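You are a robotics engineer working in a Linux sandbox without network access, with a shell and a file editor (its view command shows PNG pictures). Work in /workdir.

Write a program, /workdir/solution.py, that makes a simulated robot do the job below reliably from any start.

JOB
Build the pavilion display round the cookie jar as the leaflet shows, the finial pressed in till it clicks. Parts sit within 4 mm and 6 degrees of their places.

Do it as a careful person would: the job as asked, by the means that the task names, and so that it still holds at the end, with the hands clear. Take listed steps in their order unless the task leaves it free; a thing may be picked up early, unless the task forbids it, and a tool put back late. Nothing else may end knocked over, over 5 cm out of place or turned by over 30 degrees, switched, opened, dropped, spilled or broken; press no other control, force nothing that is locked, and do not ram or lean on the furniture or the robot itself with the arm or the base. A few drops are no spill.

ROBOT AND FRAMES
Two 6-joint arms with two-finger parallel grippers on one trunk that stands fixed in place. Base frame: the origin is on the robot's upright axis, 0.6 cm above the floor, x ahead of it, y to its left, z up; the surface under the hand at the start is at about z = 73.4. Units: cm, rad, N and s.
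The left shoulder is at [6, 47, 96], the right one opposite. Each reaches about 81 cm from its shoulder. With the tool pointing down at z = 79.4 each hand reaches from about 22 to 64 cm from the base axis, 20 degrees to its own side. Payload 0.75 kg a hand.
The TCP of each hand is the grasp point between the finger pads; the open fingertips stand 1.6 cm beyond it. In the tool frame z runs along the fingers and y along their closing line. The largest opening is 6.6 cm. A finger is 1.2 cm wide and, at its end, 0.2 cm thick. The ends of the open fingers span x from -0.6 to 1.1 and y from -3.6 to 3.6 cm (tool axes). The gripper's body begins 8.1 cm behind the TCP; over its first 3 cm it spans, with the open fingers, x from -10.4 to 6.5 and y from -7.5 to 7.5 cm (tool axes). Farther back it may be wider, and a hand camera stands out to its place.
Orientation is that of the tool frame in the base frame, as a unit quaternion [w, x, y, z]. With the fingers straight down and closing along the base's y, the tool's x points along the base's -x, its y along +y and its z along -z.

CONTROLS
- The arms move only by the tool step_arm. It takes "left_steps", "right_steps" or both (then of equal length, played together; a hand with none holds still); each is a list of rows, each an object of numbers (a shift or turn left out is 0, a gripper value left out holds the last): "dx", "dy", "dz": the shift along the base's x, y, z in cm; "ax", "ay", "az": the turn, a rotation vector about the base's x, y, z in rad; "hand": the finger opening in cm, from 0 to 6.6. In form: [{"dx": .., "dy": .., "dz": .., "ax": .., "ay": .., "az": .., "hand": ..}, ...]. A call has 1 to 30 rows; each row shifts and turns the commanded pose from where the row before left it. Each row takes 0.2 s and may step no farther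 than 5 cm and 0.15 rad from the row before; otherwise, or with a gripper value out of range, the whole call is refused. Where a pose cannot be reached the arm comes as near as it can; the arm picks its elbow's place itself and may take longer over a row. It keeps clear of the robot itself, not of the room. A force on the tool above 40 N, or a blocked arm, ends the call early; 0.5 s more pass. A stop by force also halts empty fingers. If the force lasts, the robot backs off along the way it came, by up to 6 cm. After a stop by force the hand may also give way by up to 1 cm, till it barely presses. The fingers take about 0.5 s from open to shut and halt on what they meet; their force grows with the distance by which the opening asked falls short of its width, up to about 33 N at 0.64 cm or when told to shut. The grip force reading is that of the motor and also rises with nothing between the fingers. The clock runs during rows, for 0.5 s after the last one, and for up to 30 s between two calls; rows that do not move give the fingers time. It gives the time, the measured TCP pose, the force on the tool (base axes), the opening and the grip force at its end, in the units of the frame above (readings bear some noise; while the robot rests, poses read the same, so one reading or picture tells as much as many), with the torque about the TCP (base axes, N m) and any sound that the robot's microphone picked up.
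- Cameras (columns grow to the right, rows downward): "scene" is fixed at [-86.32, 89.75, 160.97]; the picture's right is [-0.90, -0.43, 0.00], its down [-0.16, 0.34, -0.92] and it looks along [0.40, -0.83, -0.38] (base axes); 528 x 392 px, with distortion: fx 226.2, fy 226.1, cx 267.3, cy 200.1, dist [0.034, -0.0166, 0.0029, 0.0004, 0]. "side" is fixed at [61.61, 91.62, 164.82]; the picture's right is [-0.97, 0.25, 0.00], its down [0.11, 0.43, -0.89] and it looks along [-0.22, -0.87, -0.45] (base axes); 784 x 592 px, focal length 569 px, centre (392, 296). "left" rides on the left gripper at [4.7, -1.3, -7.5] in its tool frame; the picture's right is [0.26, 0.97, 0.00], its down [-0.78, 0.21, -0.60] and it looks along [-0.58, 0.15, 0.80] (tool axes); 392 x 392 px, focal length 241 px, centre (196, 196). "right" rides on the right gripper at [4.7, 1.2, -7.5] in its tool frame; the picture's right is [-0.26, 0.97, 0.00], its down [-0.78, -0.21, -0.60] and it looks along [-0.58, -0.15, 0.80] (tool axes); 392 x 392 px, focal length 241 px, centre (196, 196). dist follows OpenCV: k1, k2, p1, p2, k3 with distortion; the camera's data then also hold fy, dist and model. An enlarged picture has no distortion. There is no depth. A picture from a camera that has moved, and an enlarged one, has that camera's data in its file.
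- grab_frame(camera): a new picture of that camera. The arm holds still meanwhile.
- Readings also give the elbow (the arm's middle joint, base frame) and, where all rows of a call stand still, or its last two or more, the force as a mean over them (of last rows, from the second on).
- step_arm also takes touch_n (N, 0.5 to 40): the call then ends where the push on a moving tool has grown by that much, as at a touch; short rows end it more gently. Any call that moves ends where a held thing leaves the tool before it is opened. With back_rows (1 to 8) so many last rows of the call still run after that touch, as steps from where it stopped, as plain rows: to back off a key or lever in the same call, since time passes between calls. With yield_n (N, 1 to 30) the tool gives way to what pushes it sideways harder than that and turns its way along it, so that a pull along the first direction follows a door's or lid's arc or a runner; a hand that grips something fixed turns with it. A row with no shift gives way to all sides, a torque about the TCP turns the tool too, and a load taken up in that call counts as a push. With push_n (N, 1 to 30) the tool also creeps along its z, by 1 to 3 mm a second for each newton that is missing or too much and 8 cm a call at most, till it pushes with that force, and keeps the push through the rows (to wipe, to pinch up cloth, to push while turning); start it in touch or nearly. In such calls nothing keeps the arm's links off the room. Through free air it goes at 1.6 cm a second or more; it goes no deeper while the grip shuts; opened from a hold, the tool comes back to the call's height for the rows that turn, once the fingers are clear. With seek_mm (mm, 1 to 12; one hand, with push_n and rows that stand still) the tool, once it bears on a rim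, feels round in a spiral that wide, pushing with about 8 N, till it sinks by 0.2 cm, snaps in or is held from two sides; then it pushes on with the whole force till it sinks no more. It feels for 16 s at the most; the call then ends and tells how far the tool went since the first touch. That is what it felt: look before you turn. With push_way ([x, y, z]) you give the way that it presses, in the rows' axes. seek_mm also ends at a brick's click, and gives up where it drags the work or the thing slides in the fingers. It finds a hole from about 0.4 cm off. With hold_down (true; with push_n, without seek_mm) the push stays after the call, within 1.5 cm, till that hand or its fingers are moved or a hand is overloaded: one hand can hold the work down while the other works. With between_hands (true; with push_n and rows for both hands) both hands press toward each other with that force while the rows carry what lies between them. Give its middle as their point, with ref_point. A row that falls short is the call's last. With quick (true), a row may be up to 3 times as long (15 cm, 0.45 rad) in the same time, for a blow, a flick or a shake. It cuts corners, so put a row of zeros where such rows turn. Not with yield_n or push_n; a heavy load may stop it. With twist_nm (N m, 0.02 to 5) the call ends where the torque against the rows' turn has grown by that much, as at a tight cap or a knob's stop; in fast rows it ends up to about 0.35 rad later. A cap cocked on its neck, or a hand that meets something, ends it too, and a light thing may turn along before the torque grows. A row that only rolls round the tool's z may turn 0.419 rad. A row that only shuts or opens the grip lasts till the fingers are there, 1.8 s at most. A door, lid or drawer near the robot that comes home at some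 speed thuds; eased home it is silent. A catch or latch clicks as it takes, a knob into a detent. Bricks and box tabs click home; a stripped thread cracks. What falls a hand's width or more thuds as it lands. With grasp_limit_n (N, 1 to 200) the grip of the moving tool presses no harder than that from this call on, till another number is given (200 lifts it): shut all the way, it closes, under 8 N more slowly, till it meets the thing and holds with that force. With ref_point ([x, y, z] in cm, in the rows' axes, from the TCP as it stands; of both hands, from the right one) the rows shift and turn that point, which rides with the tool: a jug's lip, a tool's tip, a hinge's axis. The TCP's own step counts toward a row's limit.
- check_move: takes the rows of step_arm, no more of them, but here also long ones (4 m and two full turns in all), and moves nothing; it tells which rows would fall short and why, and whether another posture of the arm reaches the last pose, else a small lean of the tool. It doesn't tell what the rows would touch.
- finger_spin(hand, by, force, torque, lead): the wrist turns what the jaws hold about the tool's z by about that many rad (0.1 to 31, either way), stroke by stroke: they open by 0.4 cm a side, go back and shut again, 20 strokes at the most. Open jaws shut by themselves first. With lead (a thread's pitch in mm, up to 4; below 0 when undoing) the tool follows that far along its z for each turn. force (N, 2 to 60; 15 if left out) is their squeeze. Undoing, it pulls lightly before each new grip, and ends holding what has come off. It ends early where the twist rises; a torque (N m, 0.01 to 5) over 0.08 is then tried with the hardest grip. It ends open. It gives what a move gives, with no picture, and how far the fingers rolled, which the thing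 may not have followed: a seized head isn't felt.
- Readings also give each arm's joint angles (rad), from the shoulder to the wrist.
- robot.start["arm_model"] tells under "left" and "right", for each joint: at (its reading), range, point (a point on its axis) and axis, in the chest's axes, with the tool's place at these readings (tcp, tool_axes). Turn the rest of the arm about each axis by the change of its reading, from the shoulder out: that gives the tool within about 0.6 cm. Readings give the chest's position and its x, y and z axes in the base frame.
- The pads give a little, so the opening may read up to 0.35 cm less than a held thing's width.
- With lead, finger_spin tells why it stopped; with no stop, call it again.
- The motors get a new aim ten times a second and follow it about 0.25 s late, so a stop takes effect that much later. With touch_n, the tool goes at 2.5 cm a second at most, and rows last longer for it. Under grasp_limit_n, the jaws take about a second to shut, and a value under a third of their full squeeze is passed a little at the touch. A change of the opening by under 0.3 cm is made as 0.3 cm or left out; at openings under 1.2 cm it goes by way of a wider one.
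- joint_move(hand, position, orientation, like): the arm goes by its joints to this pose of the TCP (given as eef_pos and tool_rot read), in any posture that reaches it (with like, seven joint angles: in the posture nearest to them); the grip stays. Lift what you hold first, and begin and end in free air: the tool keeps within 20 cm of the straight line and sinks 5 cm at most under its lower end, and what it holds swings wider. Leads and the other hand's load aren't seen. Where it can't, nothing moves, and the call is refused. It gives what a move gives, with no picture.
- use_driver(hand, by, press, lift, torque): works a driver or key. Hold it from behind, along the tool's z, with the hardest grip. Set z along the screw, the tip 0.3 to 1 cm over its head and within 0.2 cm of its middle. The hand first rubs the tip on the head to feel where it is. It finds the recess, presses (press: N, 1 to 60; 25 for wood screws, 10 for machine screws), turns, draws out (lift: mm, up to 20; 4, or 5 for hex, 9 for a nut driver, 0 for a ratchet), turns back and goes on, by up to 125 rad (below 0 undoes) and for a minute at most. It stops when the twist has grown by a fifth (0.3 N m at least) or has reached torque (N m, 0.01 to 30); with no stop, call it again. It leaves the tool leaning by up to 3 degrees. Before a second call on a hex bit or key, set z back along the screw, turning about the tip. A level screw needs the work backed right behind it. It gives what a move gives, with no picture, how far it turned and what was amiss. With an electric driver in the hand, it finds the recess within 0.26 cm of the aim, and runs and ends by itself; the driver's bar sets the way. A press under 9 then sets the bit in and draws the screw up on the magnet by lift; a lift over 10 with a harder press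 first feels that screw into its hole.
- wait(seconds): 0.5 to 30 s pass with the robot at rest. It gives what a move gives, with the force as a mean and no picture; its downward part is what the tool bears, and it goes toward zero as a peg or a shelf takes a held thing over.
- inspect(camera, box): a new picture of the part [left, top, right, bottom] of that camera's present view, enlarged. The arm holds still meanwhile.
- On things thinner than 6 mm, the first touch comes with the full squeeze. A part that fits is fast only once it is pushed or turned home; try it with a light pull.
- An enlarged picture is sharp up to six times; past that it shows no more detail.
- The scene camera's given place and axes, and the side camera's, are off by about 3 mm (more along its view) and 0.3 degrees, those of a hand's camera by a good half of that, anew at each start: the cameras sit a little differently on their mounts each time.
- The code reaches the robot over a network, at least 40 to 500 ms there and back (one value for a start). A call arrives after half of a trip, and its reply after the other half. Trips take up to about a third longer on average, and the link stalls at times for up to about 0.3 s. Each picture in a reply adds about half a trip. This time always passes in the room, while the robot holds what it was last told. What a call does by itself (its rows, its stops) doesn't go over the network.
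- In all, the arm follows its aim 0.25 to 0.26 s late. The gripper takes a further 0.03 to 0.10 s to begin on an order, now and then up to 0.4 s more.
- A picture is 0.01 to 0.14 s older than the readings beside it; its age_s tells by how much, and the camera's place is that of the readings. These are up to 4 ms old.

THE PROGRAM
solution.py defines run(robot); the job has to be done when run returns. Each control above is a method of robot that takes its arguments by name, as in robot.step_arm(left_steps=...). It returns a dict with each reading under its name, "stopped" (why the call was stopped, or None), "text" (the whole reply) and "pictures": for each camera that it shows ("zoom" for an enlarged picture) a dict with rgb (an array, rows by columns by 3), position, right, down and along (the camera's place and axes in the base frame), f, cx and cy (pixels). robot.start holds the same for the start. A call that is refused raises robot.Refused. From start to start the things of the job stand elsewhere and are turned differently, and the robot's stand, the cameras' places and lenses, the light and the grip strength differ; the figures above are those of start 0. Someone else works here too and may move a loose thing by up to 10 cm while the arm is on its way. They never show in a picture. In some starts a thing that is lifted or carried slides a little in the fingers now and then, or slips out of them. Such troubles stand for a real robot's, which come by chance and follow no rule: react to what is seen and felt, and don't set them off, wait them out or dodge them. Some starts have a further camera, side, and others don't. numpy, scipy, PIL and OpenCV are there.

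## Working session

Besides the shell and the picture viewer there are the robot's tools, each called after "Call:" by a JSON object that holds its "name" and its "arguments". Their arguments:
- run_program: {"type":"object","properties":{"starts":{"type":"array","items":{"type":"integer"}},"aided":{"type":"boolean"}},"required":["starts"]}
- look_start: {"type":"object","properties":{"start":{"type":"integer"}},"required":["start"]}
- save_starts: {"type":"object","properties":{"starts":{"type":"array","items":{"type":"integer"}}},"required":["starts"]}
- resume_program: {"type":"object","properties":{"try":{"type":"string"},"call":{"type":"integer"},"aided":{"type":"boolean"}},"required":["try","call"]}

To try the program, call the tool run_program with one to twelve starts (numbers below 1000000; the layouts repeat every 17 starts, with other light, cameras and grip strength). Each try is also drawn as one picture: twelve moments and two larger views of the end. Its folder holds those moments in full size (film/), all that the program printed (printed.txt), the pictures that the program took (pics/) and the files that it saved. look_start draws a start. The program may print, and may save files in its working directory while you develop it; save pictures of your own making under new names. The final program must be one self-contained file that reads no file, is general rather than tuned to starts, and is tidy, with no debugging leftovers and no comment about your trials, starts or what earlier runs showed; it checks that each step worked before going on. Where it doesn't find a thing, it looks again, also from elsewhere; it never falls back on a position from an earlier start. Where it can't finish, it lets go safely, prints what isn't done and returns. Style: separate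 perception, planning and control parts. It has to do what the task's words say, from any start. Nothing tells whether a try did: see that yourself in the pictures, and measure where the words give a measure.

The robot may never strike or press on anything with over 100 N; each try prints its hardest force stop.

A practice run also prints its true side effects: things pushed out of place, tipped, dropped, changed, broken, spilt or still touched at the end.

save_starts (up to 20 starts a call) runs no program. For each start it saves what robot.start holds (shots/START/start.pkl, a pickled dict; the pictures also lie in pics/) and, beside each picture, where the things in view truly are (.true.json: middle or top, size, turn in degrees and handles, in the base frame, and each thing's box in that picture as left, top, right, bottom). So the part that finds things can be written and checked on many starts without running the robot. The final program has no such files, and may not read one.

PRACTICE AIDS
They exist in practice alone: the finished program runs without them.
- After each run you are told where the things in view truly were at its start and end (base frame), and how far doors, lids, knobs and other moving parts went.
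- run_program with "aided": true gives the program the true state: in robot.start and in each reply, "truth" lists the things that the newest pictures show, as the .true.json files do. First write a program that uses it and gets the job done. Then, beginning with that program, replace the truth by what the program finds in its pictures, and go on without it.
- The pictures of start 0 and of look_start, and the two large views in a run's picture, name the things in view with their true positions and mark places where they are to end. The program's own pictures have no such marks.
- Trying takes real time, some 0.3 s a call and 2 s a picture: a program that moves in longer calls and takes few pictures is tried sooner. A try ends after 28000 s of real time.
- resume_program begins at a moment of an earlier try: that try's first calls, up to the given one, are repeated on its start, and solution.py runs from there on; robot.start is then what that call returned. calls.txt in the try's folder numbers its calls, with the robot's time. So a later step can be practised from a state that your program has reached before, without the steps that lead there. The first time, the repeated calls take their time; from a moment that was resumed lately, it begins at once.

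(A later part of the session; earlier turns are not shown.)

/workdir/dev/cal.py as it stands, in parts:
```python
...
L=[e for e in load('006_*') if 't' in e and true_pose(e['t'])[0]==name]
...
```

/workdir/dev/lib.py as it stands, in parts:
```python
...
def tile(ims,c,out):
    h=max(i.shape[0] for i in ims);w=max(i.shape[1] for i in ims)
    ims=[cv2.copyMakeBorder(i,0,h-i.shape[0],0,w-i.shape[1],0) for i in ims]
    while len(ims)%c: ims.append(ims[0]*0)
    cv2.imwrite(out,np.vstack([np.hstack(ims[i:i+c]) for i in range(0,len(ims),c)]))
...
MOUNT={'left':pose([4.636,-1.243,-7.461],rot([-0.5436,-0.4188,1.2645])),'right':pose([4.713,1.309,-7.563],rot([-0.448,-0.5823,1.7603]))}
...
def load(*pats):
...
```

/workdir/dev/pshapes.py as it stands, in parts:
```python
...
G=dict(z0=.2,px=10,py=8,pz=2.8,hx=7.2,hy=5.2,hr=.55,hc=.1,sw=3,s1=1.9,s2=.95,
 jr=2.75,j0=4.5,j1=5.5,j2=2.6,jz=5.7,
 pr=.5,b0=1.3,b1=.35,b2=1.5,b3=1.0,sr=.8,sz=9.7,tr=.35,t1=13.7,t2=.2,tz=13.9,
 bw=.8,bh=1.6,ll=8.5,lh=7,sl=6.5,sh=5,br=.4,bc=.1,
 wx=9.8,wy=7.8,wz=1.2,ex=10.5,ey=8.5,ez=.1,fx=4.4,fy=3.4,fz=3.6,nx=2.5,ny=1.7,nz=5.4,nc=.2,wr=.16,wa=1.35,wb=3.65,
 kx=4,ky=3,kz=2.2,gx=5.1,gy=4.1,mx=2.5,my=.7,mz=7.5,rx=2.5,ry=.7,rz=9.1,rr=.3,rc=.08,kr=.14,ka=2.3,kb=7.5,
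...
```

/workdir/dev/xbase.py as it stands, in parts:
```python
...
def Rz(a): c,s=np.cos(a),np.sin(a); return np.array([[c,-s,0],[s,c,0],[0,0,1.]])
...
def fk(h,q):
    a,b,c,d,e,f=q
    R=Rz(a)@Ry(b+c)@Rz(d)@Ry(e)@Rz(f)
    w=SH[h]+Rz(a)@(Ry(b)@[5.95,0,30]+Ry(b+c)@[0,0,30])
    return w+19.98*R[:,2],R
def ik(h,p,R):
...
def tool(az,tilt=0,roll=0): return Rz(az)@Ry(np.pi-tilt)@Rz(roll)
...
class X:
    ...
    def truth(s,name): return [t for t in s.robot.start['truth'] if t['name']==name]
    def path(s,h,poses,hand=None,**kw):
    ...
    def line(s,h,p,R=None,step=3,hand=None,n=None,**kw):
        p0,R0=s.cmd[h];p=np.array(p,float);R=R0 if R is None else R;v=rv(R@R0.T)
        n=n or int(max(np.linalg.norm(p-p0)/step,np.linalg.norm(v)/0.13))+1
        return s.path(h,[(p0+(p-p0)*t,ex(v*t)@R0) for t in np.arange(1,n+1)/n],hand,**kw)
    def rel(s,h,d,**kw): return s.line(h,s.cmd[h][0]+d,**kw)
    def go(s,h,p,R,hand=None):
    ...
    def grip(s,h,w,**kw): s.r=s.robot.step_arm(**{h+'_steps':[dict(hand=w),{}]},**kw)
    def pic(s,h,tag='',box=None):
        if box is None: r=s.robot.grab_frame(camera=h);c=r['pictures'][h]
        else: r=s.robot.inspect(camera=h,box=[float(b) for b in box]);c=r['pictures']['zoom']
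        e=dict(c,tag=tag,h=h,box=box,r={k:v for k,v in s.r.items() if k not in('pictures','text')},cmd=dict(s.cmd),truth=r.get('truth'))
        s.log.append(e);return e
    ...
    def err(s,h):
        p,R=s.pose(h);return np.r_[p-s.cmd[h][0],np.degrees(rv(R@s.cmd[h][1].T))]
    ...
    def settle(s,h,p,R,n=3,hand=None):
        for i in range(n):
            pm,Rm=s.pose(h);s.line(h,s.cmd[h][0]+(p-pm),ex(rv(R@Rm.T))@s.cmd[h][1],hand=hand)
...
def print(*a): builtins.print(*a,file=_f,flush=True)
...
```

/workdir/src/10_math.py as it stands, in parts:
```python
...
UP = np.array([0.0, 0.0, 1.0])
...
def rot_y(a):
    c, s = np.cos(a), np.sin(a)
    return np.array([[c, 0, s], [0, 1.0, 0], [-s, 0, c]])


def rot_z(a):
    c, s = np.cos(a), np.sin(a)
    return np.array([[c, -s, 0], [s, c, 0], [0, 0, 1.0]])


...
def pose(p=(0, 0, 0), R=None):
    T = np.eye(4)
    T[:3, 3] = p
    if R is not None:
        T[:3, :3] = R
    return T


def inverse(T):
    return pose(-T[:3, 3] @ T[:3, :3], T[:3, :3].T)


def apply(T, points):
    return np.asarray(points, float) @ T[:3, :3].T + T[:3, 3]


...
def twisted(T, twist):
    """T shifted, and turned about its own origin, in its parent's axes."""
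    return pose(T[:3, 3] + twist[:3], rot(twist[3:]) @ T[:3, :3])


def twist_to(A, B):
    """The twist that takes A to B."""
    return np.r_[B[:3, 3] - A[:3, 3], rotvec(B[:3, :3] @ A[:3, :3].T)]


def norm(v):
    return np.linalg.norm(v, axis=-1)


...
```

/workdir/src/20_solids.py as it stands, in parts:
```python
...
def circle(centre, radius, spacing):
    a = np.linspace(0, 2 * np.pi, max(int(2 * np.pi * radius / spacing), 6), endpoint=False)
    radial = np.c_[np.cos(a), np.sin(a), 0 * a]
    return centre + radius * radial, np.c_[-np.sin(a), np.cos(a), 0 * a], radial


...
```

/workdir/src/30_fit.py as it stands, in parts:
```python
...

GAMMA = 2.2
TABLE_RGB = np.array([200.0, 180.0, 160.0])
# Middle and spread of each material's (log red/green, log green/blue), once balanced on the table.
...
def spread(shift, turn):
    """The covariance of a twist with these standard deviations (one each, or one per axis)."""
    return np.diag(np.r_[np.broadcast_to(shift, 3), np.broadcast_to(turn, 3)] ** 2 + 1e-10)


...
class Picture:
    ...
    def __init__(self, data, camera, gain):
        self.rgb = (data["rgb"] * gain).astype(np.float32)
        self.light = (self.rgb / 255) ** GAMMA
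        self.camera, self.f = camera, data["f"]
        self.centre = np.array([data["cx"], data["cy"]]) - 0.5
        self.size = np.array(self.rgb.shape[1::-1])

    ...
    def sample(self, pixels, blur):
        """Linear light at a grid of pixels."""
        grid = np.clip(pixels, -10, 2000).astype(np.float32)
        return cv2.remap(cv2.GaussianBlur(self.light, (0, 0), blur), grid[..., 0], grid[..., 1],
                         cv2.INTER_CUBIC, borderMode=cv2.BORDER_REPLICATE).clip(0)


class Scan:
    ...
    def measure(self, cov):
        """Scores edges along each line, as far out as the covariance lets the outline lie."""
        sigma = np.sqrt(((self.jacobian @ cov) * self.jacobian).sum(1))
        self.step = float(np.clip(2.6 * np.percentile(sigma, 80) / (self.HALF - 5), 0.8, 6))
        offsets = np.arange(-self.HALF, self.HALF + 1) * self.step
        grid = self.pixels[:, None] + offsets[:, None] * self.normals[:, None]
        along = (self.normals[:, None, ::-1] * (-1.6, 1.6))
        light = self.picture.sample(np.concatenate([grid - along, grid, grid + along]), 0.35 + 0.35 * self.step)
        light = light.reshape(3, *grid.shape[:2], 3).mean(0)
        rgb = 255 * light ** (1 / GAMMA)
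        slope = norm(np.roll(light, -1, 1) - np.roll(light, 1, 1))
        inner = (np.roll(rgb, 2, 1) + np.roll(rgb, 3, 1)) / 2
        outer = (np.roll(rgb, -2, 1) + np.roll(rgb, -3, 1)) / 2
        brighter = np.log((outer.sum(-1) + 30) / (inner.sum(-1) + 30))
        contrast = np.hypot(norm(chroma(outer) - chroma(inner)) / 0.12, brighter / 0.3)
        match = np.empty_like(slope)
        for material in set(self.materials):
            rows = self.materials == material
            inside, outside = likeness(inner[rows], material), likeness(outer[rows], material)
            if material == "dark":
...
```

View /workdir/pics/m.png

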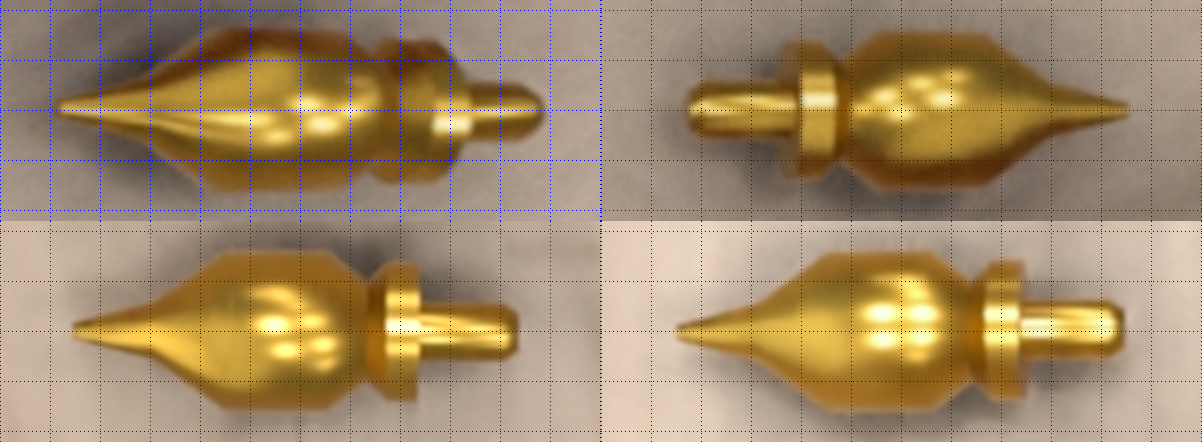

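```bash
cd /workdir/dev; export OMP_NUM_THREADS=1; python3 - <<'E'
s=open('../src/30_fit.py').read()
s=s.replace('''        self.light = (self.rgb / 255) ** GAMMA
''','')
s=s.replace('''        """Linear light at a grid of pixels."""
''','').replace("cv2.GaussianBlur(self.light,","cv2.GaussianBlur(self.rgb,")
s=s.replace('''        light = self.picture.sample''','''        rgb = self.picture.sample''').replace("light = light.reshape","rgb = rgb.reshape").replace("        rgb = 255 * light ** (1 / GAMMA)\n","").replace("np.roll(light","np.roll(rgb").replace("GAMMA = 2.2\n","")
open('../src/30_fit.py','w').write(s)
import json;G=json.load(open('G.json'))
G.update(px=9.98,py=7.975,hx=7,hy=5,hr=.61,hc=.08,z0=.24,br=.4,bc=.09,bw=.778,bh=1.57,rr=.305,orr=.35,b0=1.27,sr=.82)
json.dump(G,open('G.json','w'))
E
for n in plinth holder "wide roof" "steep roof" "long beam"; do python3 cal.py "$n" sw 1 >/dev/null; done
cat > kin.py <<'E'
from lib import *
SH={'left':np.array([6,47,96.]),'right':np.array([6,-47,96.])}
def chain(h,q):
    a,b,c,d,e,f=q
    R1=rot_z(a);R2=R1@rot_y(b);R3=R1@rot_y(b+c);R4=R3@rot_z(d);R5=R4@rot_y(e);R6=R5@rot_z(f)
    S=SH[h];E=S+R2@[5.95,0,30];W=E+30*R3[:,2];T=pose(W+19.98*R6[:,2],R6)
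    return T,np.array([S,S,E,W,W,W]),np.array([UP,R1[:,1],R1[:,1],R3[:,2],R4[:,1],R5[:,2]])
def joints(r,h):
    q=np.array(r[h+'_joint angles'])[[0,1,3,4,5,6]]
    return q*([-1,1,1,-1,1,-1] if h=='left' else 1)
def jac(h,q):
    T,P,A=chain(h,q);return np.vstack([np.cross(A,T[:3,3]-P).T,A.T])
def grav(h,q):
    T,P,A=chain(h,q)
    ms=[(.8,(P[1]+2*P[2])/3,1),(.75,(P[2]+P[3]*1.5)/2.5,2),(.65,apply(T,[.6,0,-11.5]),5)]
    return np.array([sum(m*A[i]@np.cross(c-P[i],-UP)*.0981 for m,c,k in ms if k>=i) for i in range(6)])
if __name__=='__main__':
  for d in pickle.load(open('res_plinth.pkl','rb')):
    if d['h']=='side':continue
    h=d['h'];q=joints(d['r'],h);Tr=chain(h,q)[0];Tt=d['true']@inverse(MOUNT[h]);tw=twist_to(Tr,Tt);J=jac(h,q)
    lag=np.linalg.solve(J,twist_to(Tr,pose(*d['cmd'][h])))
    f=lambda v,k=1:' '.join(f'{x:5.{k}f}' for x in v)
    print(d['run'][9:],f(q[1:]),'|p',f(tw[:3]),'|dq',f(np.degrees(np.linalg.solve(J,tw))),'|g',f(grav(h,q)[1:5],2),'|lag',f(np.degrees(lag)),'|',f'{norm(Tr[:3,3]-d["r"][h+"_eef_pos"]):.2f} {norm((Tr@MOUNT[h]-d["read"])[:3,3]):.2f}')
E
python3 kin.py
```

```text
0   0.1   2.0   0.0   1.1   0.1 |p  -0.0   0.1  -0.2 |dq   0.3  -0.1   0.7  -0.4  -1.1   2.1 |g  4.54  2.79 -0.00 -0.05 |lag  -0.1  -0.8   0.2  -0.1  -0.6   0.2 | 0.03 0.07
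0   0.4   1.5  -0.0   1.1   1.6 |p   0.0   0.2  -0.1 |dq   0.4   0.2  -0.0  -0.4  -0.4   2.2 |g  6.41  3.03 -0.02  0.04 |lag  -0.2   0.2  -0.4   0.8  -0.5  -0.5 | 0.04 0.05
0   0.2   1.8  -0.1   0.7   2.7 |p   0.2   0.2  -0.1 |dq   0.4   0.4  -0.3  -0.8  -0.3   2.5 |g  5.69  3.23  0.02  0.28 |lag  -0.6  -2.4   1.8   1.0  -2.8  -0.9 | 0.08 0.09
0   0.3   1.8   0.1   1.0  -1.6 |p   0.0  -0.0  -0.2 |dq   0.1  -0.2   0.7  -0.2  -1.3   1.7 |g  5.44  2.89  0.01  0.04 |lag   0.3   0.1   0.5  -1.2  -1.4   0.9 | 0.09 0.04
0  -0.3   2.5  -0.1   0.7   0.3 |p  -0.0   0.1  -0.2 |dq   0.5   0.0   0.5  -0.7  -1.1   2.5 |g  2.03  2.80  0.02  0.12 |lag   0.3  -0.3   0.3  -0.2  -0.3   0.6 | 0.05 0.05
0  -0.3   2.5  -0.1   0.7   0.3 |p  -0.0   0.2  -0.2 |dq   0.7  -0.0   0.5  -0.9  -1.0   2.9 |g  2.03  2.80  0.02  0.12 |lag   0.3  -0.3   0.3  -0.2  -0.3   0.6 | 0.05 0.06
0   0.4   1.4   0.0   1.6   0.1 |p  -0.0   0.1  -0.3 |dq   0.2  -0.0   0.5  -0.2  -0.8   1.9 |g  6.36  2.89 -0.01 -0.19 |lag  -0.1   0.7  -1.1   0.1   0.7  -0.3 | 0.06 0.13
0   0.3   1.8  -0.2   0.7   2.1 |p   0.0   0.3  -0.2 |dq   0.4   0.3   0.0  -0.6  -0.6   2.5 |g  5.56  3.02  0.03  0.18 |lag  -0.2  -1.9   1.0   0.9  -1.7  -0.5 | 0.05 0.07
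0   0.1   2.1   0.3   0.6  -2.2 |p   0.1  -0.0  -0.2 |dq   0.0   0.1   0.4   0.1  -1.0   1.3 |g  4.70  2.77 -0.04  0.17 |lag   0.2  -1.7   1.3  -0.3  -2.5   0.4 | 0.03 0.06
0  -0.2   2.0   0.0   1.3   0.1 |p  -0.1   0.1  -0.2 |dq   0.4  -0.4   0.8  -0.3  -0.9   2.1 |g  3.29  3.07 -0.01 -0.05 |lag   0.4  -0.8  -0.4  -0.3   0.0   0.7 | 0.05 0.11
0  -0.2   2.0   0.0   1.3   0.1 |p  -0.1   0.1  -0.1 |dq   0.7  -0.3   0.5  -0.5  -0.7   2.6 |g  3.29  3.07 -0.01 -0.05 |lag   0.4  -0.8  -0.4  -0.3   0.0   0.7 | 0.05 0.13
0  -0.8   2.6  -0.2   1.0   0.5 |p   0.1   0.1  -0.1 |dq  -0.2  -0.2   0.3   0.2  -0.8   1.3 |g  0.16  3.24  0.07  0.13 |lag   0.1   0.1   0.9  -0.0  -1.1   0.2 | 0.01 0.11
0  -0.8   2.6  -0.2   1.0   0.5 |p  -0.1   0.2  -0.2 |dq   1.4  -0.2   0.7  -1.0  -0.9   3.2 |g  0.16  3.24  0.07  0.13 |lag   0.1   0.1   0.9  -0.0  -1.1   0.2 | 0.01 0.14
10  -0.2   2.3   0.0   1.1   0.1 |p   0.1   0.1  -0.1 |dq   1.6  -0.4   0.6  -2.2  -1.4  -1.8 |g  2.80  2.78 -0.01 -0.05 |lag   1.0  -0.2   0.5  -0.5  -1.2   1.2 | 0.04 0.21
10   0.1   1.9  -0.1   1.0   1.7 |p   0.0   0.5   0.2 |dq   1.3  -0.1  -0.1  -2.0  -0.7  -1.9 |g  4.78  2.87 -0.01  0.05 |lag  -0.3   1.1  -1.2   1.0  -0.3  -0.6 | 0.04 0.01
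10  -0.1   2.1  -0.2   0.6   2.8 |p  -0.2   0.5   0.3 |dq   1.2  -0.4   0.5  -2.1  -1.2  -2.2 |g  3.94  3.17  0.04  0.28 |lag  -1.0  -1.2   1.1   1.7  -2.7  -2.0 | 0.06 0.04
10  -0.0   2.1   0.1   0.9  -1.7 |p   0.1   0.1  -0.0 |dq   1.3  -0.4   0.5  -2.4  -1.3  -1.9 |g  3.85  2.77  0.01  0.04 |lag   0.2   0.4   0.6  -0.9  -2.1   0.5 | 0.07 0.04
10   0.1   1.9   0.0   1.4   0.1 |p   0.2   0.1  -0.1 |dq   1.4  -0.1   0.1  -2.3  -1.1  -1.8 |g  4.66  2.75 -0.02 -0.19 |lag   0.4   1.4  -1.1  -0.7   0.1   0.5 | 0.03 0.09
10  -0.0   2.2  -0.3   0.7   2.2 |p  -0.3   0.7   0.3 |dq   1.7  -0.1   0.1  -2.5  -0.8  -1.2 |g  3.94  2.93  0.05  0.17 |lag  -0.5  -0.8   0.6   1.1  -1.9  -1.0 | 0.04 0.10
10  -0.1   2.4   0.3   0.6  -2.4 |p  -0.1   0.0  -0.1 |dq   1.1  -0.6   0.7  -2.4  -1.4  -2.6 |g  3.12  2.72 -0.06  0.15 |lag  -0.2  -0.9   1.3   1.2  -3.1  -1.5 | 0.03 0.09
10   0.6   1.3  -0.0   1.3   2.7 |p  -0.1   0.4  -0.1 |dq   1.4  -0.3   0.7  -2.5  -1.2  -1.7 |g  7.10  3.12 -0.01  0.02 |lag  -0.2  -0.1   0.2   1.0  -1.4  -0.3 | 0.02 0.06
10   0.5   1.4  -0.0   1.3  -2.8 |p  -0.0   0.2  -0.0 |dq   1.1  -0.5   1.0  -2.3  -1.3  -2.2 |g  6.91  3.02  0.01  0.00 |lag  -0.3  -2.5   1.3   0.5  -2.2  -0.7 | 0.03 0.05
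10  -0.5   2.2   0.0   1.4   0.2 |p   0.3  -0.0   0.1 |dq   1.6  -0.4   0.1  -2.3  -0.7  -1.6 |g  1.51  3.15 -0.01 -0.04 |lag   0.7  -0.3   0.8  -0.5  -0.5   0.8 | 0.04 0.07
10  -0.5   2.2   0.0   1.4   0.2 |p   0.2  -0.1   0.1 |dq   1.5  -0.3   0.1  -2.2  -0.6  -1.7 |g  1.51  3.15 -0.01 -0.04 |lag   0.7  -0.3   0.8  -0.5  -0.5   0.8 | 0.04 0.09
15  -0.2   2.3   0.0   1.1   0.1 |p   0.2  -0.1  -0.3 |dq  -0.3   0.4   0.2   0.0  -0.7   2.3 |g  2.84  2.76 -0.01 -0.05 |lag   0.5  -0.8   0.9  -0.2  -1.2   0.4 | 0.01 0.20
15   0.1   1.9  -0.1   1.0   1.7 |p   0.3  -0.3  -0.3 |dq  -0.4   0.4   0.0  -0.4  -0.2   2.6 |g  4.79  2.87 -0.01  0.05 |lag  -0.2   0.8  -0.8   0.7  -0.5  -0.4 | 0.05 0.10
15  -0.1   2.1  -0.2   0.6   2.8 |p  -0.1  -0.3  -0.4 |dq  -0.2  -0.1   0.9  -0.5  -0.8   2.9 |g  3.97  3.16  0.03  0.28 |lag  -0.6  -1.7   1.5   0.7  -2.1  -0.8 | 0.08 0.09
15  -0.0   2.1   0.1   0.9  -1.7 |p  -0.1   0.2  -0.1 |dq   0.5   0.1   0.1  -0.2  -0.1   3.3 |g  3.87  2.76  0.01  0.05 |lag   0.1  -0.1   0.9  -0.7  -1.7   0.4 | 0.05 0.02
15   0.2   1.9   0.0   1.4   0.1 |p   0.2   0.1  -0.2 |dq  -0.1   0.6  -0.5   0.1  -0.0   2.5 |g  4.72  2.74 -0.02 -0.20 |lag   0.4   0.6  -0.5  -0.4  -0.1   0.6 | 0.08 0.12
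15  -0.0   2.2  -0.3   0.7   2.2 |p   0.1  -0.3  -0.2 |dq  -0.4   0.0   0.5  -0.4  -0.6   2.6 |g  3.99  2.91  0.05  0.17 |lag  -0.3  -1.6   0.9   1.0  -1.6  -0.9 | 0.03 0.06
15  -0.1   2.4   0.4   0.6  -2.4 |p  -0.2   0.2  -0.1 |dq   0.4  -0.3   0.6   0.1  -0.6   3.1 |g  3.12  2.69 -0.06  0.15 |lag  -0.1  -1.2   1.0   0.4  -2.3  -0.7 | 0.03 0.07
15   0.6   1.3  -0.0   1.3   2.7 |p  -0.1  -0.3  -0.3 |dq  -0.1  -0.0   0.6  -0.4  -0.2   2.8 |g  7.09  3.11 -0.01  0.02 |lag  -0.2  -0.2   0.3   0.7  -1.2   0.0 | 0.04 0.10
15   0.5   1.4  -0.0   1.3  -2.8 |p  -0.2  -0.1  -0.1 |dq  -0.0  -0.3   0.6  -0.1  -0.3   2.7 |g  6.93  3.02  0.01  0.00 |lag  -0.4  -3.1   2.0   0.1  -2.5  -0.8 | 0.09 0.09
15  -0.5   2.2   0.0   1.4   0.2 |p   0.2   0.1  -0.2 |dq  -0.1   0.6  -0.0  -0.1  -0.4   2.7 |g  1.55  3.14 -0.01 -0.04 |lag   0.1  -0.9   1.1  -0.5  -0.3   0.4 | 0.05 0.03
15  -0.5   2.2   0.0   1.4   0.2 |p   0.3   0.0  -0.2 |dq  -0.4   0.8  -0.2   0.0  -0.2   2.4 |g  1.55  3.14 -0.01 -0.04 |lag   0.1  -0.9   1.1  -0.5  -0.3   0.4 | 0.05 0.03
```

```bash
cd /workdir/dev; export OMP_NUM_THREADS=1; cat > kin2.py <<'E'
from kin import *
from scipy.optimize import least_squares
names=['plinth','steep roof','wide roof']
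D=[dict(d,n=i) for i,n in enumerate(names) for d in pickle.load(open(f'res_{n}.pkl','rb')) if d['h']=='right' and d['s']>.6]
for run in sorted(set(d['run'] for d in D)):
  E=[d for d in D if d['run']==run];h='right'
  for d in E:
    d['q']=q=joints(d['r'],h);d['lag']=np.linalg.solve(jac(h,q),twist_to(chain(h,q)[0],pose(*d['cmd'][h])));d['g']=grav(h,q)
    d['W']=np.linalg.inv(np.linalg.cholesky(d['cov']+spread(.05,.002)))
  for mode in((0,0),(1,0),(0,1)):
    sig=np.r_[np.radians([.5,.5,.7,2,2,3]),[.17]*3,[.003]*3,[.04,.04,.04,.005]*3,[1e-6+mode[0]*.005]*6,[1e-6+mode[1]*.001]*2,[1e-6+mode[1]*.03]*2]
    def res(x,raw=False):
        p=x*sig;o=[]
        for d in E:
            q=d['q']+p[:6]+p[24:30]*np.sign(d['lag']-np.radians([0,-.6,.3,0,-1,0]))+np.r_[0,p[30:34]*d['g'][1:5],0];C=chain(h,q)[0]@twisted(MOUNT[h],p[6:12])
            t=p[12+4*d['n']:16+4*d['n']];c=apply(d['true'],[0,0,30]);M=pose(c+t[:3],rot_z(t[3]))@pose(-c)
            r=twist_to(C,M@d['true']);o.append(r if raw else d['W']@r)
        return np.array(o) if raw else np.r_[np.concatenate(o),x]
    s=least_squares(res,sig*0,loss='soft_l1');r=res(s.x,True)[[d['n']==0 for d in E]];p=s.x*sig
    print(run,len(E),mode,round(s.cost),'off',np.degrees(p[:6]).round(2),'mount',p[6:9].round(2),'rms',r[:,:3].std(0).round(2),np.degrees(r[:,3:].std(0)).round(2),np.degrees(p[24:30] if mode[0] else p[30:]).round(2) if sum(mode) else '')
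E
python3 kin2.py
```

```text
006_start0 19 (0, 0) 51 off [ 0.11 -0.02  0.45 -0.25 -0.86  1.3 ] mount [ 0.11 -0.1   0.21] rms [0.07 0.07 0.06] [0.16 0.15 0.12] 
006_start0 19 (1, 0) 50 off [ 0.13 -0.02  0.43 -0.25 -0.83  1.31] mount [ 0.12 -0.1   0.21] rms [0.06 0.07 0.07] [0.16 0.15 0.11] [0.04 0.   0.04 0.04 0.06 0.01]
006_start0 19 (0, 1) 50 off [ 0.11 -0.12  0.33 -0.25 -0.81  1.29] mount [ 0.11 -0.1   0.24] rms [0.07 0.07 0.06] [0.14 0.14 0.12] [ 0.01  0.04  0.45 -0.02]
006_start10 20 (0, 0) 96 off [ 0.91 -0.31  0.51 -2.42 -1.28 -2.32] mount [-0.04 -0.05  0.02] rms [0.08 0.11 0.11] [0.12 0.18 0.18] 
006_start10 20 (1, 0) 95 off [ 0.94 -0.3   0.51 -2.44 -1.29 -2.27] mount [-0.04 -0.05  0.01] rms [0.08 0.12 0.1 ] [0.11 0.18 0.18] [ 0.03  0.01 -0.01  0.   -0.   -0.  ]
006_start10 20 (0, 1) 88 off [ 0.93 -0.66 -0.03 -2.42 -1.08 -2.3 ] mount [-0.03 -0.05  0.13] rms [0.07 0.12 0.1 ] [0.12 0.15 0.15] [0.05 0.16 1.98 0.56]
006_start15 22 (0, 0) 66 off [-0.13 -0.06  0.15 -0.   -0.06  2.4 ] mount [-0.33 -0.06  0.27] rms [0.11 0.09 0.08] [0.19 0.15 0.07] 
006_start15 22 (1, 0) 63 off [-0.11  0.01  0.15  0.   -0.13  2.41] mount [-0.34 -0.07  0.25] rms [0.1  0.09 0.08] [0.18 0.13 0.06] [ 0.04  0.01  0.05 -0.02  0.07  0.02]
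006_start15 22 (0, 1) 64 off [-0.13  0.2   0.07 -0.01 -0.15  2.42] mount [-0.33 -0.06  0.23] rms [0.11 0.08 0.1 ] [0.19 0.17 0.07] [-0.04  0.03 -0.22 -0.11]
```

```bash
cd /workdir
cat > dev/x4.py <<'E'
def run(robot):
    x=X(robot);h='right';L=[]
    def rec(tag): L.append((tag,ik(h,*x.cmd[h]),joints(x.r,h),x.r[h+'_contact_force'],x.r['time_s'],x.r[h+'_eef_pos'],x.r[h+'_ft_torque']))
    def jm(q):
        p,R=fk(h,q);qq=Rot.from_matrix(R).as_quat()
        x.r=robot.joint_move(hand=h,position=p.tolist(),orientation=[qq[3],*qq[:3]],like=[q[0],q[1],0,*q[2:]]);x.cmd[h]=(p,R)
        print('jm',x.r['stopped'],x.r['time_s'],np.degrees(q-joints(x.r,h)),[k for k in x.r if not k.startswith(('left_','right_','chest'))])
    for k,q in enumerate(([.6,.0,1.9,0,1.2,0],[.7,.75,.95,.3,.7,1.])):
        q=np.array(q);jm(q);rec(k)
        a=np.r_[np.arange(1,13),np.arange(11,-13,-1),np.arange(-11,13)]/12
        for s in a:
            x.path(h,[fk(h,q+s*np.radians([1.5,3,-3,3,3,2]))]);rec(k)
        for i in range(4): x.r=robot.wait(seconds=3);rec(k)
    # press on the table with shut fingers
    x.grip(h,0);c=[41,-22,82] if abs(x.truth('pavilion plinth')[0]['centre'][0]-52.3)<.1 else [38,-40,82]
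    q=ik(h,np.array(c,float),tool(.5));jm(q)
    for i in range(45):
        x.rel(h,[0,0,-.2]);rec(2)
        if x.r['stopped'] or x.r[h+'_contact_force'][2]>25: break
    x.rel(h,[0,0,5]);rec(2)
    x.rel(h,[0,0,-6],step=.3,touch_n=6);print(x.r['text']);rec(2)
    for i in range(3): x.rel(h,[0,0,0]);print(x.pose(h)[0],x.r[h+'_contact_force'])
    x.rel(h,[0,0,20]);print(x.err(h))
    x.rel(h,[40,0,8]);print(x.r['text'],x.r.keys())
    x.cmd[h]=x.pose(h);x.rel(h,[-20,0,0]);print(x.err(h))
    pickle.dump(L,open('id.pkl','wb'))
E
cat dev/xbase.py dev/x4.py > solution.py
```

```text
(no output)
```

Call:
{"name": "run_program", "arguments": {"starts": [0,2], "aided": true}}

```text
start 0: the program ran to its end; ended at 190 s after 180 calls; force stops 0; side effects: none; picture: runs/007_start0/film.png
truly, at the start (base frame, cm): pavilion plinth middle [52.3, -35.3, 74.7], turned 176.0 degrees; post middle [30.6, 12.1, 81.9], turned -89.0 degrees; post middle [30.7, 7.6, 81.9], turned -89.0 degrees; post middle [30.8, 3.1, 81.9], turned -89.0 degrees; post middle [30.8, -1.4, 81.9], turned -89.0 degrees; cookie jar middle [35.8, -34.7, 76.2], turned -91.0 degrees; long beam middle [48.8, -13.9, 74.1], turned -125.0 degrees; long beam middle [54.8, 4.7, 74.1], turned 68.0 degrees; short beam middle [28.7, -22.1, 74.1], turned -103.0 degrees; short beam middle [66.9, -15.3, 74.1], turned 127.0 degrees; wide roof middle [49.2, -63.9, 76.0], turned 111.0 degrees; steep roof middle [28.1, -51.2, 77.9], turned -152.0 degrees; finial middle [52.7, 8.0, 74.1], turned -125.0 degrees; post holder middle [30.8, 3.1, 74.5], turned -89.0 degrees; pavilion leaflet middle [76.5, -57.1, 86.6], turned -91.0 degrees
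truly, at the end (base frame, cm): pavilion plinth middle [52.3, -35.3, 74.7], turned 176.0 degrees; post middle [30.6, 12.1, 81.9], turned -89.0 degrees; post middle [30.7, 7.6, 81.9], turned -89.0 degrees; post middle [30.8, 3.1, 81.9], turned -89.0 degrees; post middle [30.8, -1.4, 81.9], turned -89.0 degrees; cookie jar middle [35.8, -34.7, 76.2], turned -91.0 degrees; long beam middle [48.8, -13.9, 74.1], turned -125.0 degrees; long beam middle [54.8, 4.7, 74.1], turned 68.0 degrees; short beam middle [28.7, -22.1, 74.1], turned -103.0 degrees; short beam middle [66.9, -15.3, 74.1], turned 127.0 degrees; wide roof middle [49.2, -63.9, 76.0], turned 111.0 degrees; steep roof middle [28.1, -51.2, 77.9], turned -152.0 degrees; finial middle [52.7, 8.0, 74.1], turned -125.0 degrees; post holder middle [30.8, 3.1, 74.5], turned -89.0 degrees

start 2: the program ran to its end; ended at 177 s after 174 calls; force stops 0; side effects: none; picture: runs/007_start2/film.png
truly, at the start (base frame, cm): pavilion plinth middle [65.4, -13.4, 75.9], turned 103.0 degrees; post middle [31.8, 22.7, 83.0], turned -85.0 degrees; post middle [32.2, 18.2, 83.0], turned -85.0 degrees; post middle [32.6, 13.7, 83.0], turned -85.0 degrees; post middle [33.0, 9.3, 83.0], turned -85.0 degrees; cookie jar middle [46.2, -35.4, 77.3], turned -149.0 degrees; long beam middle [49.3, -4.8, 75.3], turned 107.0 degrees; long beam middle [45.0, 16.4, 75.3], turned 141.0 degrees; short beam middle [67.9, 11.8, 75.3], turned -153.0 degrees; short beam middle [34.8, -12.8, 75.3], turned 45.0 degrees; wide roof middle [47.1, -53.4, 77.2], turned -171.0 degrees; steep roof middle [47.5, -20.6, 79.0], turned 82.0 degrees; finial middle [34.5, -28.2, 75.3], turned 166.0 degrees; post holder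 middle [32.6, 13.7, 75.7], turned -85.0 degrees
truly, at the end (base frame, cm): pavilion plinth middle [65.4, -13.4, 75.9], turned 103.0 degrees; post middle [31.8, 22.7, 83.0], turned -85.0 degrees; post middle [32.2, 18.2, 83.0], turned -85.0 degrees; post middle [32.6, 13.7, 83.0], turned -85.0 degrees; post middle [33.0, 9.3, 83.0], turned -85.0 degrees; cookie jar middle [46.2, -35.4, 77.3], turned -149.0 degrees; long beam middle [49.3, -4.8, 75.3], turned 107.0 degrees; long beam middle [45.0, 16.4, 75.3], turned 141.0 degrees; short beam middle [67.9, 11.8, 75.3], turned -153.0 degrees; short beam middle [34.8, -12.8, 75.3], turned 45.0 degrees; wide roof middle [47.1, -53.4, 77.2], turned -171.0 degrees; steep roof middle [47.5, -20.6, 79.0], turned 82.0 degrees; finial middle [34.5, -28.2, 75.3], turned 166.0 degrees; post holder middle [32.6, 13.7, 75.7], turned -85.0 degrees; pavilion leaflet middle [78.0, -50.9, 87.7], turned -88.0 degrees
```

```bash
cd /workdir; grep -v -E "^(left_|chest|right_(tool|elb|joint|ft|wid|grip))" runs/007_start0/out.txt; python3 -c "import matplotlib" ; cat > dev/plot.py <<'E'
import numpy as np,cv2
COL=[(200,0,0),(0,150,0),(0,0,220),(150,0,150),(0,150,150),(0,0,0)]
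def plot(series,title='',w=320,h=220):
    im=np.full((h,w,3),255,np.uint8);X=np.concatenate([s[0] for s in series]);Y=np.concatenate([s[1] for s in series])
    f=lambda x,y:np.c_[10+(np.array(x)-X.min())/(np.ptp(X)+1e-9)*(w-20),h-10-(np.array(y)-Y.min())/(np.ptp(Y)+1e-9)*(h-35)].astype(np.int32)
    cv2.polylines(im,[f([X.min(),X.max()],[0,0])],False,(200,200,200))
    for (x,y),c in zip(series,COL):
        cv2.polylines(im,[f(x,y)],False,c,1,cv2.LINE_AA)
        for p in f(x,y): cv2.circle(im,tuple(p.tolist()),2,c,-1)
    cv2.putText(im,f'{title} x{X.min():.1f}..{X.max():.1f} y{Y.min():.2f}..{Y.max():.2f}',(3,14),0,.42,(0,0,0));return im
E
cat > dev/t4.py <<'E'
from lib import *
from plot import plot
ims=[]
for s in(0,2):
    L=pickle.load(open(f'../runs/007_start{s}/id.pkl','rb'))
    A=[[np.array([e[i] for e in L if e[0]==k]) for i in range(1,6)] for k in range(3)]
    for j in range(6): ims.append(plot([(np.arange(len(a[0])),np.degrees(a[0]-a[1])[:,j]) for a in A[:2]],f'lag j{j}'))
    a=A[2];n=np.arange(len(a[0]))
    ims+=[plot([(n,a[4][:,2])],'z'),plot([(n,a[4][:,i]-a[4][0,i]) for i in(0,1)],'xy'),plot([(n,a[2][:,i]) for i in range(3)],'F'),plot([(n,np.degrees(a[0]-a[1])[:,i]) for i in (1,2,4)],'lag124')]
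    ims+=[plot([(np.arange(len(a[0])),a[2][:,i]) for i in range(3)],'F') for a in A[:2]]
tile(ims,6,'../pics/m.png')
E
cd dev; python3 t4.py
```

```text
jm None 1.2 [ 0.286 -0.172  0.172  0.115 -0.573 -0.172] ['stopped', 'text', 'time_s', 'truth', 'pictures']
jm None 70.1 [ 0.115 -0.401 -0.859  0.172 -0.688  0.   ] ['stopped', 'text', 'time_s', 'truth', 'pictures']
jm None 141.0 [-0.043 -2.431  0.237 -0.286  0.28  -0.1  ] ['stopped', 'text', 'time_s', 'truth', 'pictures']
STOP stopped in row 16 (right hand): the force on the tool changed by as much as was asked; the commanded pose now lies on the row's line, as far along as the tool got
time_s: 180.6
right_eef_pos: [40.87, -22.05, 74.92]
right_contact_force: [-1.5, -1.6, 4.8]
right joints allow a turn about the tool's z of: [2.793, -3.142]
stopped in row 16 (right hand): the force on the tool changed by as much as was asked; the commanded pose now lies on the row's line, as far along as the tool got
[ 40.87 -22.05  74.92] [-1.5, -1.1, 4.2]
[ 40.87 -22.05  74.92] [-2.5, -1.6, 4.0]
[ 40.87 -22.05  74.92] [-2.1, -1.1, 3.7]
[ 0.12   0.11  -1.25  -0.95   1.414  0.113]
time_s: 187.2
right_eef_pos: [56.39, -21.73, 97.96]
right_contact_force: [-7.3, -2.9, -0.1]
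right hand out of reach, approached as far as the arm can: row 6 (row 6: the arm is stretched; short by 2.0 cm and 0.0 rad)
right joints allow a turn about the tool's z of: [2.967, -2.967]
[ 0.41  -0.05  -0.58  -0.808  0.859  0.224]Traceback (most recent call last):
  File "<string>", line 1, in <module>
    import matplotlib
ModuleNotFoundError: No module named 'matplotlib'
```

View /workdir/pics/m.png

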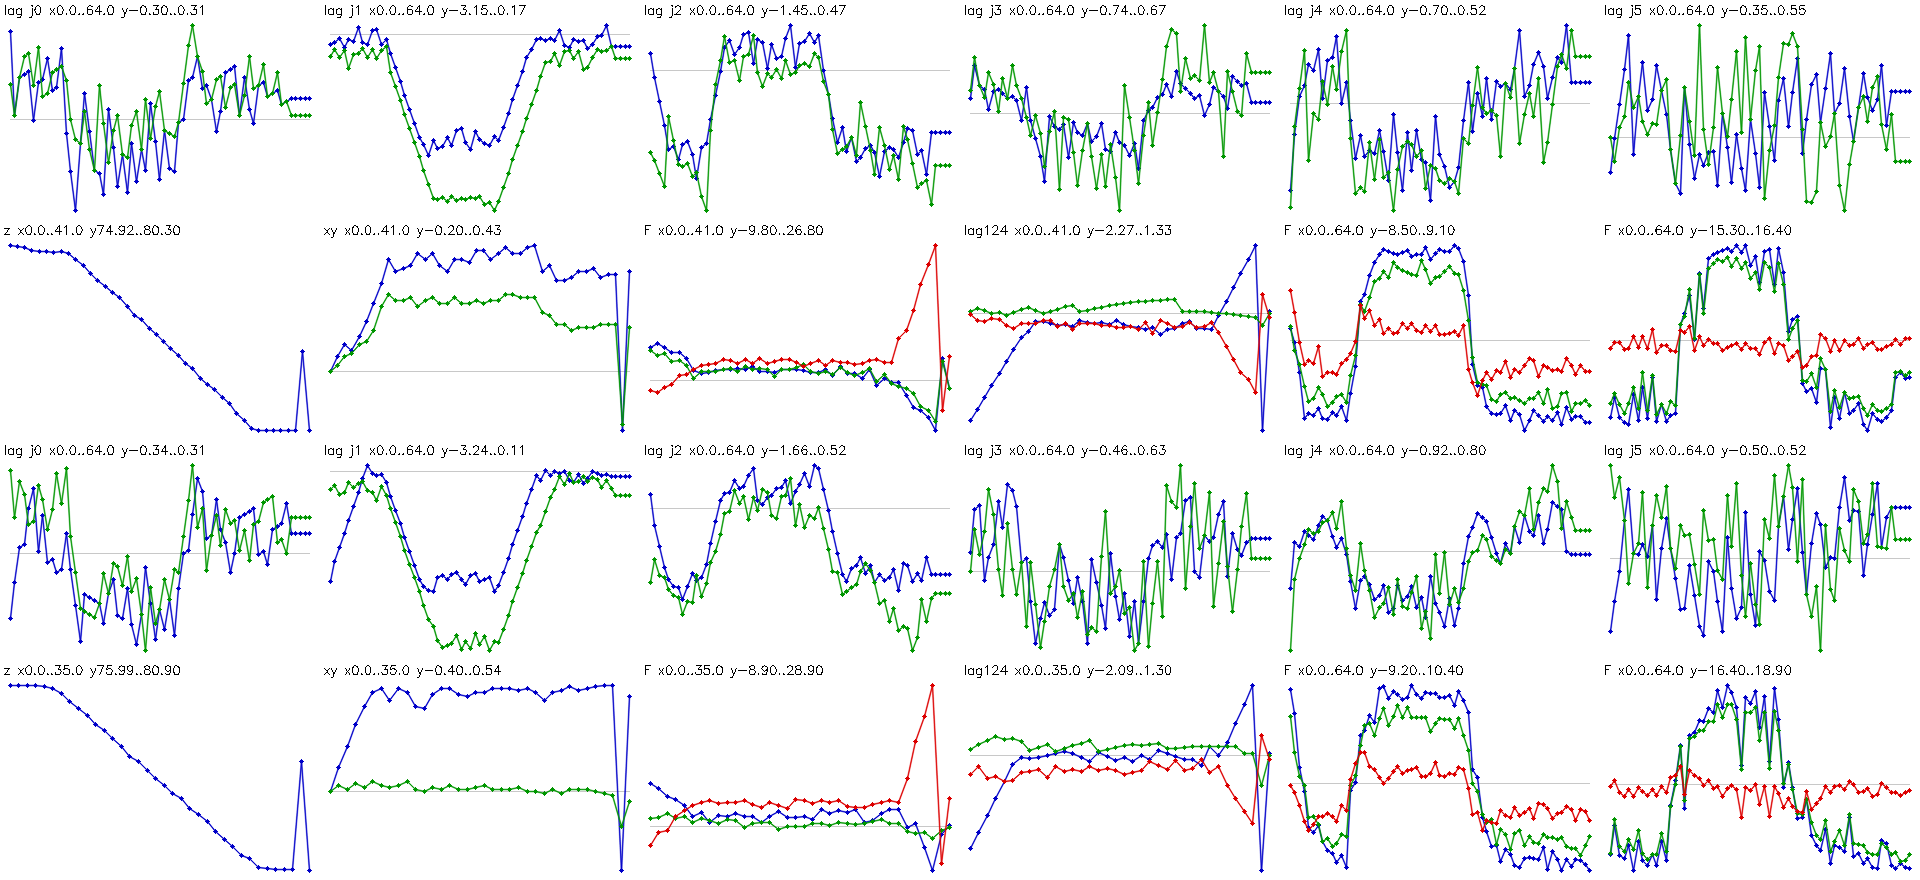

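```bash
cd /workdir
cat > dev/x5.py <<'E'
def run(robot):
    x=X(robot);h='right';L=[];rng=np.random.default_rng(1)
    def rec(tag): L.append((tag,ik(h,*x.cmd[h]),joints(x.r,h),x.r[h+'_contact_force'],x.r['time_s'],x.r[h+'_eef_pos'],x.r[h+'_ft_torque']))
    def jm(q):
        p,R=fk(h,q);qq=Rot.from_matrix(R).as_quat()
        x.r=robot.joint_move(hand=h,position=p.tolist(),orientation=[qq[3],*qq[:3]],like=[q[0],q[1],0,*q[2:]]);x.cmd[h]=(p,R)
    for k,q in enumerate(([.6,.2,1.6,0,1.2,0],[.7,.75,.95,.3,.7,1.])):
        q=np.array(q);jm(q);rec(k)
        for s in range(150):
            x.path(h,[fk(h,q+rng.uniform(-1,1,6)*np.radians([.7,2.2,1.6,1.3,1.3,1.2]))]);rec(k)
    pickle.dump(L,open('id.pkl','wb'))
    t=x.truth('pavilion plinth')[0]
    if t['centre'][0]>60:
        a=np.radians(t['yaw']);c=np.array(t['centre'])+Rz(a)@[0,1.2,1.4]
        R=tool(.5,.75);tip=c-1.6*R[:,2];x.grip(h,0)
        x.go(h,tip+[0,0,15],R);x.line(h,tip+[0,0,2]);x.settle(h,tip+[0,0,1],R)
        for i in range(20):
            x.rel(h,[0,0,-.2]);print(x.pose(h)[0]-tip,x.r[h+'_contact_force'])
            if x.r[h+'_contact_force'][2]>8:break
        x.rel(h,[0,0,.3]);x.pic(h)
        for i in range(10):
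            x.rel(h,[-.8,-.6,0],step=.3);print(x.pose(h)[0]-tip,x.r[h+'_contact_force'])
        x.pic(h);x.rel(h,[0,0,15])
E
cat dev/xbase.py dev/x5.py > solution.py
```

```text
(no output)
```

Call:
{"name": "run_program", "arguments": {"starts": [2,4], "aided": true}}

```text
start 2: the program crashed; ended at 131 s after 158 calls; force stops 0; side effects: none; picture: runs/008_start2/film.png
truly, at the start (base frame, cm): pavilion plinth middle [65.4, -13.4, 75.9], turned 103.0 degrees; post middle [31.8, 22.7, 83.0], turned -85.0 degrees; post middle [32.2, 18.2, 83.0], turned -85.0 degrees; post middle [32.6, 13.7, 83.0], turned -85.0 degrees; post middle [33.0, 9.3, 83.0], turned -85.0 degrees; cookie jar middle [46.2, -35.4, 77.3], turned -149.0 degrees; long beam middle [49.3, -4.8, 75.3], turned 107.0 degrees; long beam middle [45.0, 16.4, 75.3], turned 141.0 degrees; short beam middle [67.9, 11.8, 75.3], turned -153.0 degrees; short beam middle [34.8, -12.8, 75.3], turned 45.0 degrees; wide roof middle [47.1, -53.4, 77.2], turned -171.0 degrees; steep roof middle [47.5, -20.6, 79.0], turned 82.0 degrees; finial middle [34.5, -28.2, 75.3], turned 166.0 degrees; post holder middle [32.6, 13.7, 75.7], turned -85.0 degrees
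truly, at the end (base frame, cm): pavilion plinth middle [65.4, -13.4, 75.9], turned 103.0 degrees; post middle [31.8, 22.7, 83.0], turned -85.0 degrees; post middle [32.2, 18.2, 83.0], turned -85.0 degrees; post middle [32.6, 13.7, 83.0], turned -85.0 degrees; post middle [33.0, 9.3, 83.0], turned -85.0 degrees; cookie jar middle [46.2, -35.4, 77.3], turned -149.0 degrees; long beam middle [49.3, -4.8, 75.3], turned 107.0 degrees; long beam middle [45.0, 16.4, 75.3], turned 141.0 degrees; short beam middle [67.9, 11.8, 75.3], turned -153.0 degrees; short beam middle [34.8, -12.8, 75.3], turned 45.0 degrees; wide roof middle [47.1, -53.4, 77.2], turned -171.0 degrees; steep roof middle [47.5, -20.6, 79.0], turned 82.0 degrees; post holder middle [32.6, 13.7, 75.7], turned -85.0 degrees
Traceback (most recent call last):
  File "solution.py", line 102, in run
    x.path(h,[fk(h,q+rng.uniform(-1,1,6)*np.radians([.7,2.2,1.6,1.3,1.3,1.2]))]);rec(k)
    ~~~~~~^^^^^^^^^^^^^^^^^^^^^^^^^^^^^^^^^^^^^^^^^^^^^^^^^^^^^^^^^^^^^^^^^^^^^^
  File "solution.py", line 45, in path
    s.r=s.robot.step_arm(**{h+'_steps':rows[i:i+30]},**kw)
        ~~~~~~~~~~~~~~~~^^^^^^^^^^^^^^^^^^^^^^^^^^^^^^^^^^
Refused: row 1 steps farther than a row can; nothing moved

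start 4: the program crashed; ended at 127 s after 158 calls; force stops 0; side effects: none; picture: runs/008_start4/film.png
truly, at the start (base frame, cm): pavilion plinth middle [50.0, -39.9, 75.0], turned -6.0 degrees; post middle [33.4, 12.1, 82.2], turned -105.0 degrees; post middle [32.2, 7.8, 82.2], turned -105.0 degrees; post middle [31.0, 3.5, 82.2], turned -105.0 degrees; post middle [29.9, -0.9, 82.2], turned -105.0 degrees; cookie jar middle [39.3, -23.2, 76.5], turned -134.0 degrees; long beam middle [52.8, 8.5, 74.4], turned -29.0 degrees; long beam middle [63.7, -17.0, 74.4], turned 106.0 degrees; short beam middle [50.4, -15.1, 74.4], turned 87.0 degrees; short beam middle [39.5, 12.0, 74.4], turned -94.0 degrees; wide roof middle [39.0, -68.2, 76.3], turned 86.0 degrees; steep roof middle [28.7, -46.2, 78.2], turned -83.0 degrees; finial middle [27.1, -32.4, 74.4], turned -62.0 degrees; post holder middle [31.0, 3.5, 74.8], turned -105.0 degrees
truly, at the end (base frame, cm): pavilion plinth middle [50.0, -39.9, 75.0], turned -6.0 degrees; post middle [33.4, 12.1, 82.2], turned -105.0 degrees; post middle [32.2, 7.8, 82.2], turned -105.0 degrees; post middle [31.0, 3.5, 82.2], turned -105.0 degrees; post middle [29.9, -0.9, 82.2], turned -105.0 degrees; cookie jar middle [39.3, -23.2, 76.5], turned -134.0 degrees; long beam middle [52.8, 8.5, 74.4], turned -29.0 degrees; long beam middle [63.7, -17.0, 74.4], turned 106.0 degrees; short beam middle [50.4, -15.1, 74.4], turned 87.0 degrees; short beam middle [39.5, 12.0, 74.4], turned -94.0 degrees; wide roof middle [39.0, -68.2, 76.3], turned 86.0 degrees; steep roof middle [28.7, -46.2, 78.2], turned -83.0 degrees; finial middle [27.1, -32.4, 74.4], turned -62.0 degrees; post holder middle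 [31.0, 3.5, 74.8], turned -105.0 degrees
Traceback (most recent call last):
  File "solution.py", line 102, in run
    x.path(h,[fk(h,q+rng.uniform(-1,1,6)*np.radians([.7,2.2,1.6,1.3,1.3,1.2]))]);rec(k)
    ~~~~~~^^^^^^^^^^^^^^^^^^^^^^^^^^^^^^^^^^^^^^^^^^^^^^^^^^^^^^^^^^^^^^^^^^^^^^
  File "solution.py", line 45, in path
    s.r=s.robot.step_arm(**{h+'_steps':rows[i:i+30]},**kw)
        ~~~~~~~~~~~~~~~~^^^^^^^^^^^^^^^^^^^^^^^^^^^^^^^^^^
Refused: row 1 steps farther than a row can; nothing moved
```

```bash
cd /workdir; tail -14 runs/008_start2/out.txt; cat > dev/t4.py <<'E'
from lib import *
ims=[]
for s in(2,4):
    L=pickle.load(open(f'../runs/008_start{s}/id.pkl','rb'))
    A=[[np.degrees([e[i] for e in L if e[0]==k]) for i in (1,2)] for k in range(2)]
    for j in range(6):
        im=np.full((300,320,3),255,np.uint8);sc=[100,40,55,60,60,60][j];x0=[0,-1.3,-.4,0,0,0][j]
        P=lambda x,y:(int(160+(x-x0)*sc),int(150-(y-x0)*sc*2))
        for g in np.arange(-5,5,.5): cv2.line(im,P(g,-9),P(g,9),(220,)*3 if g else (0,0,0));cv2.line(im,P(-9,g),P(9,g),(220,)*3 if g else (0,0,0))
        for (c,q),col in zip(A,((200,0,0),(0,150,0))):
            for x,y in zip((c[1:]-q[:-1])[:,j],(c-q)[1:,j]): cv2.circle(im,P(x,y),2,col,-1)
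        ims.append(im)
tile(ims,6,'../pics/m.png')
E
cd dev; python3 t4.py
```

```text
Traceback (most recent call last):
  File "/workdir/dev/t4.py", line 4, in <module>
    L=pickle.load(open(f'../runs/008_start{s}/id.pkl','rb'))
                  ~~~~^^^^^^^^^^^^^^^^^^^^^^^^^^^^^^^^^^^^^
FileNotFoundError: [Errno 2] No such file or directory: '../runs/008_start2/id.pkl'
```

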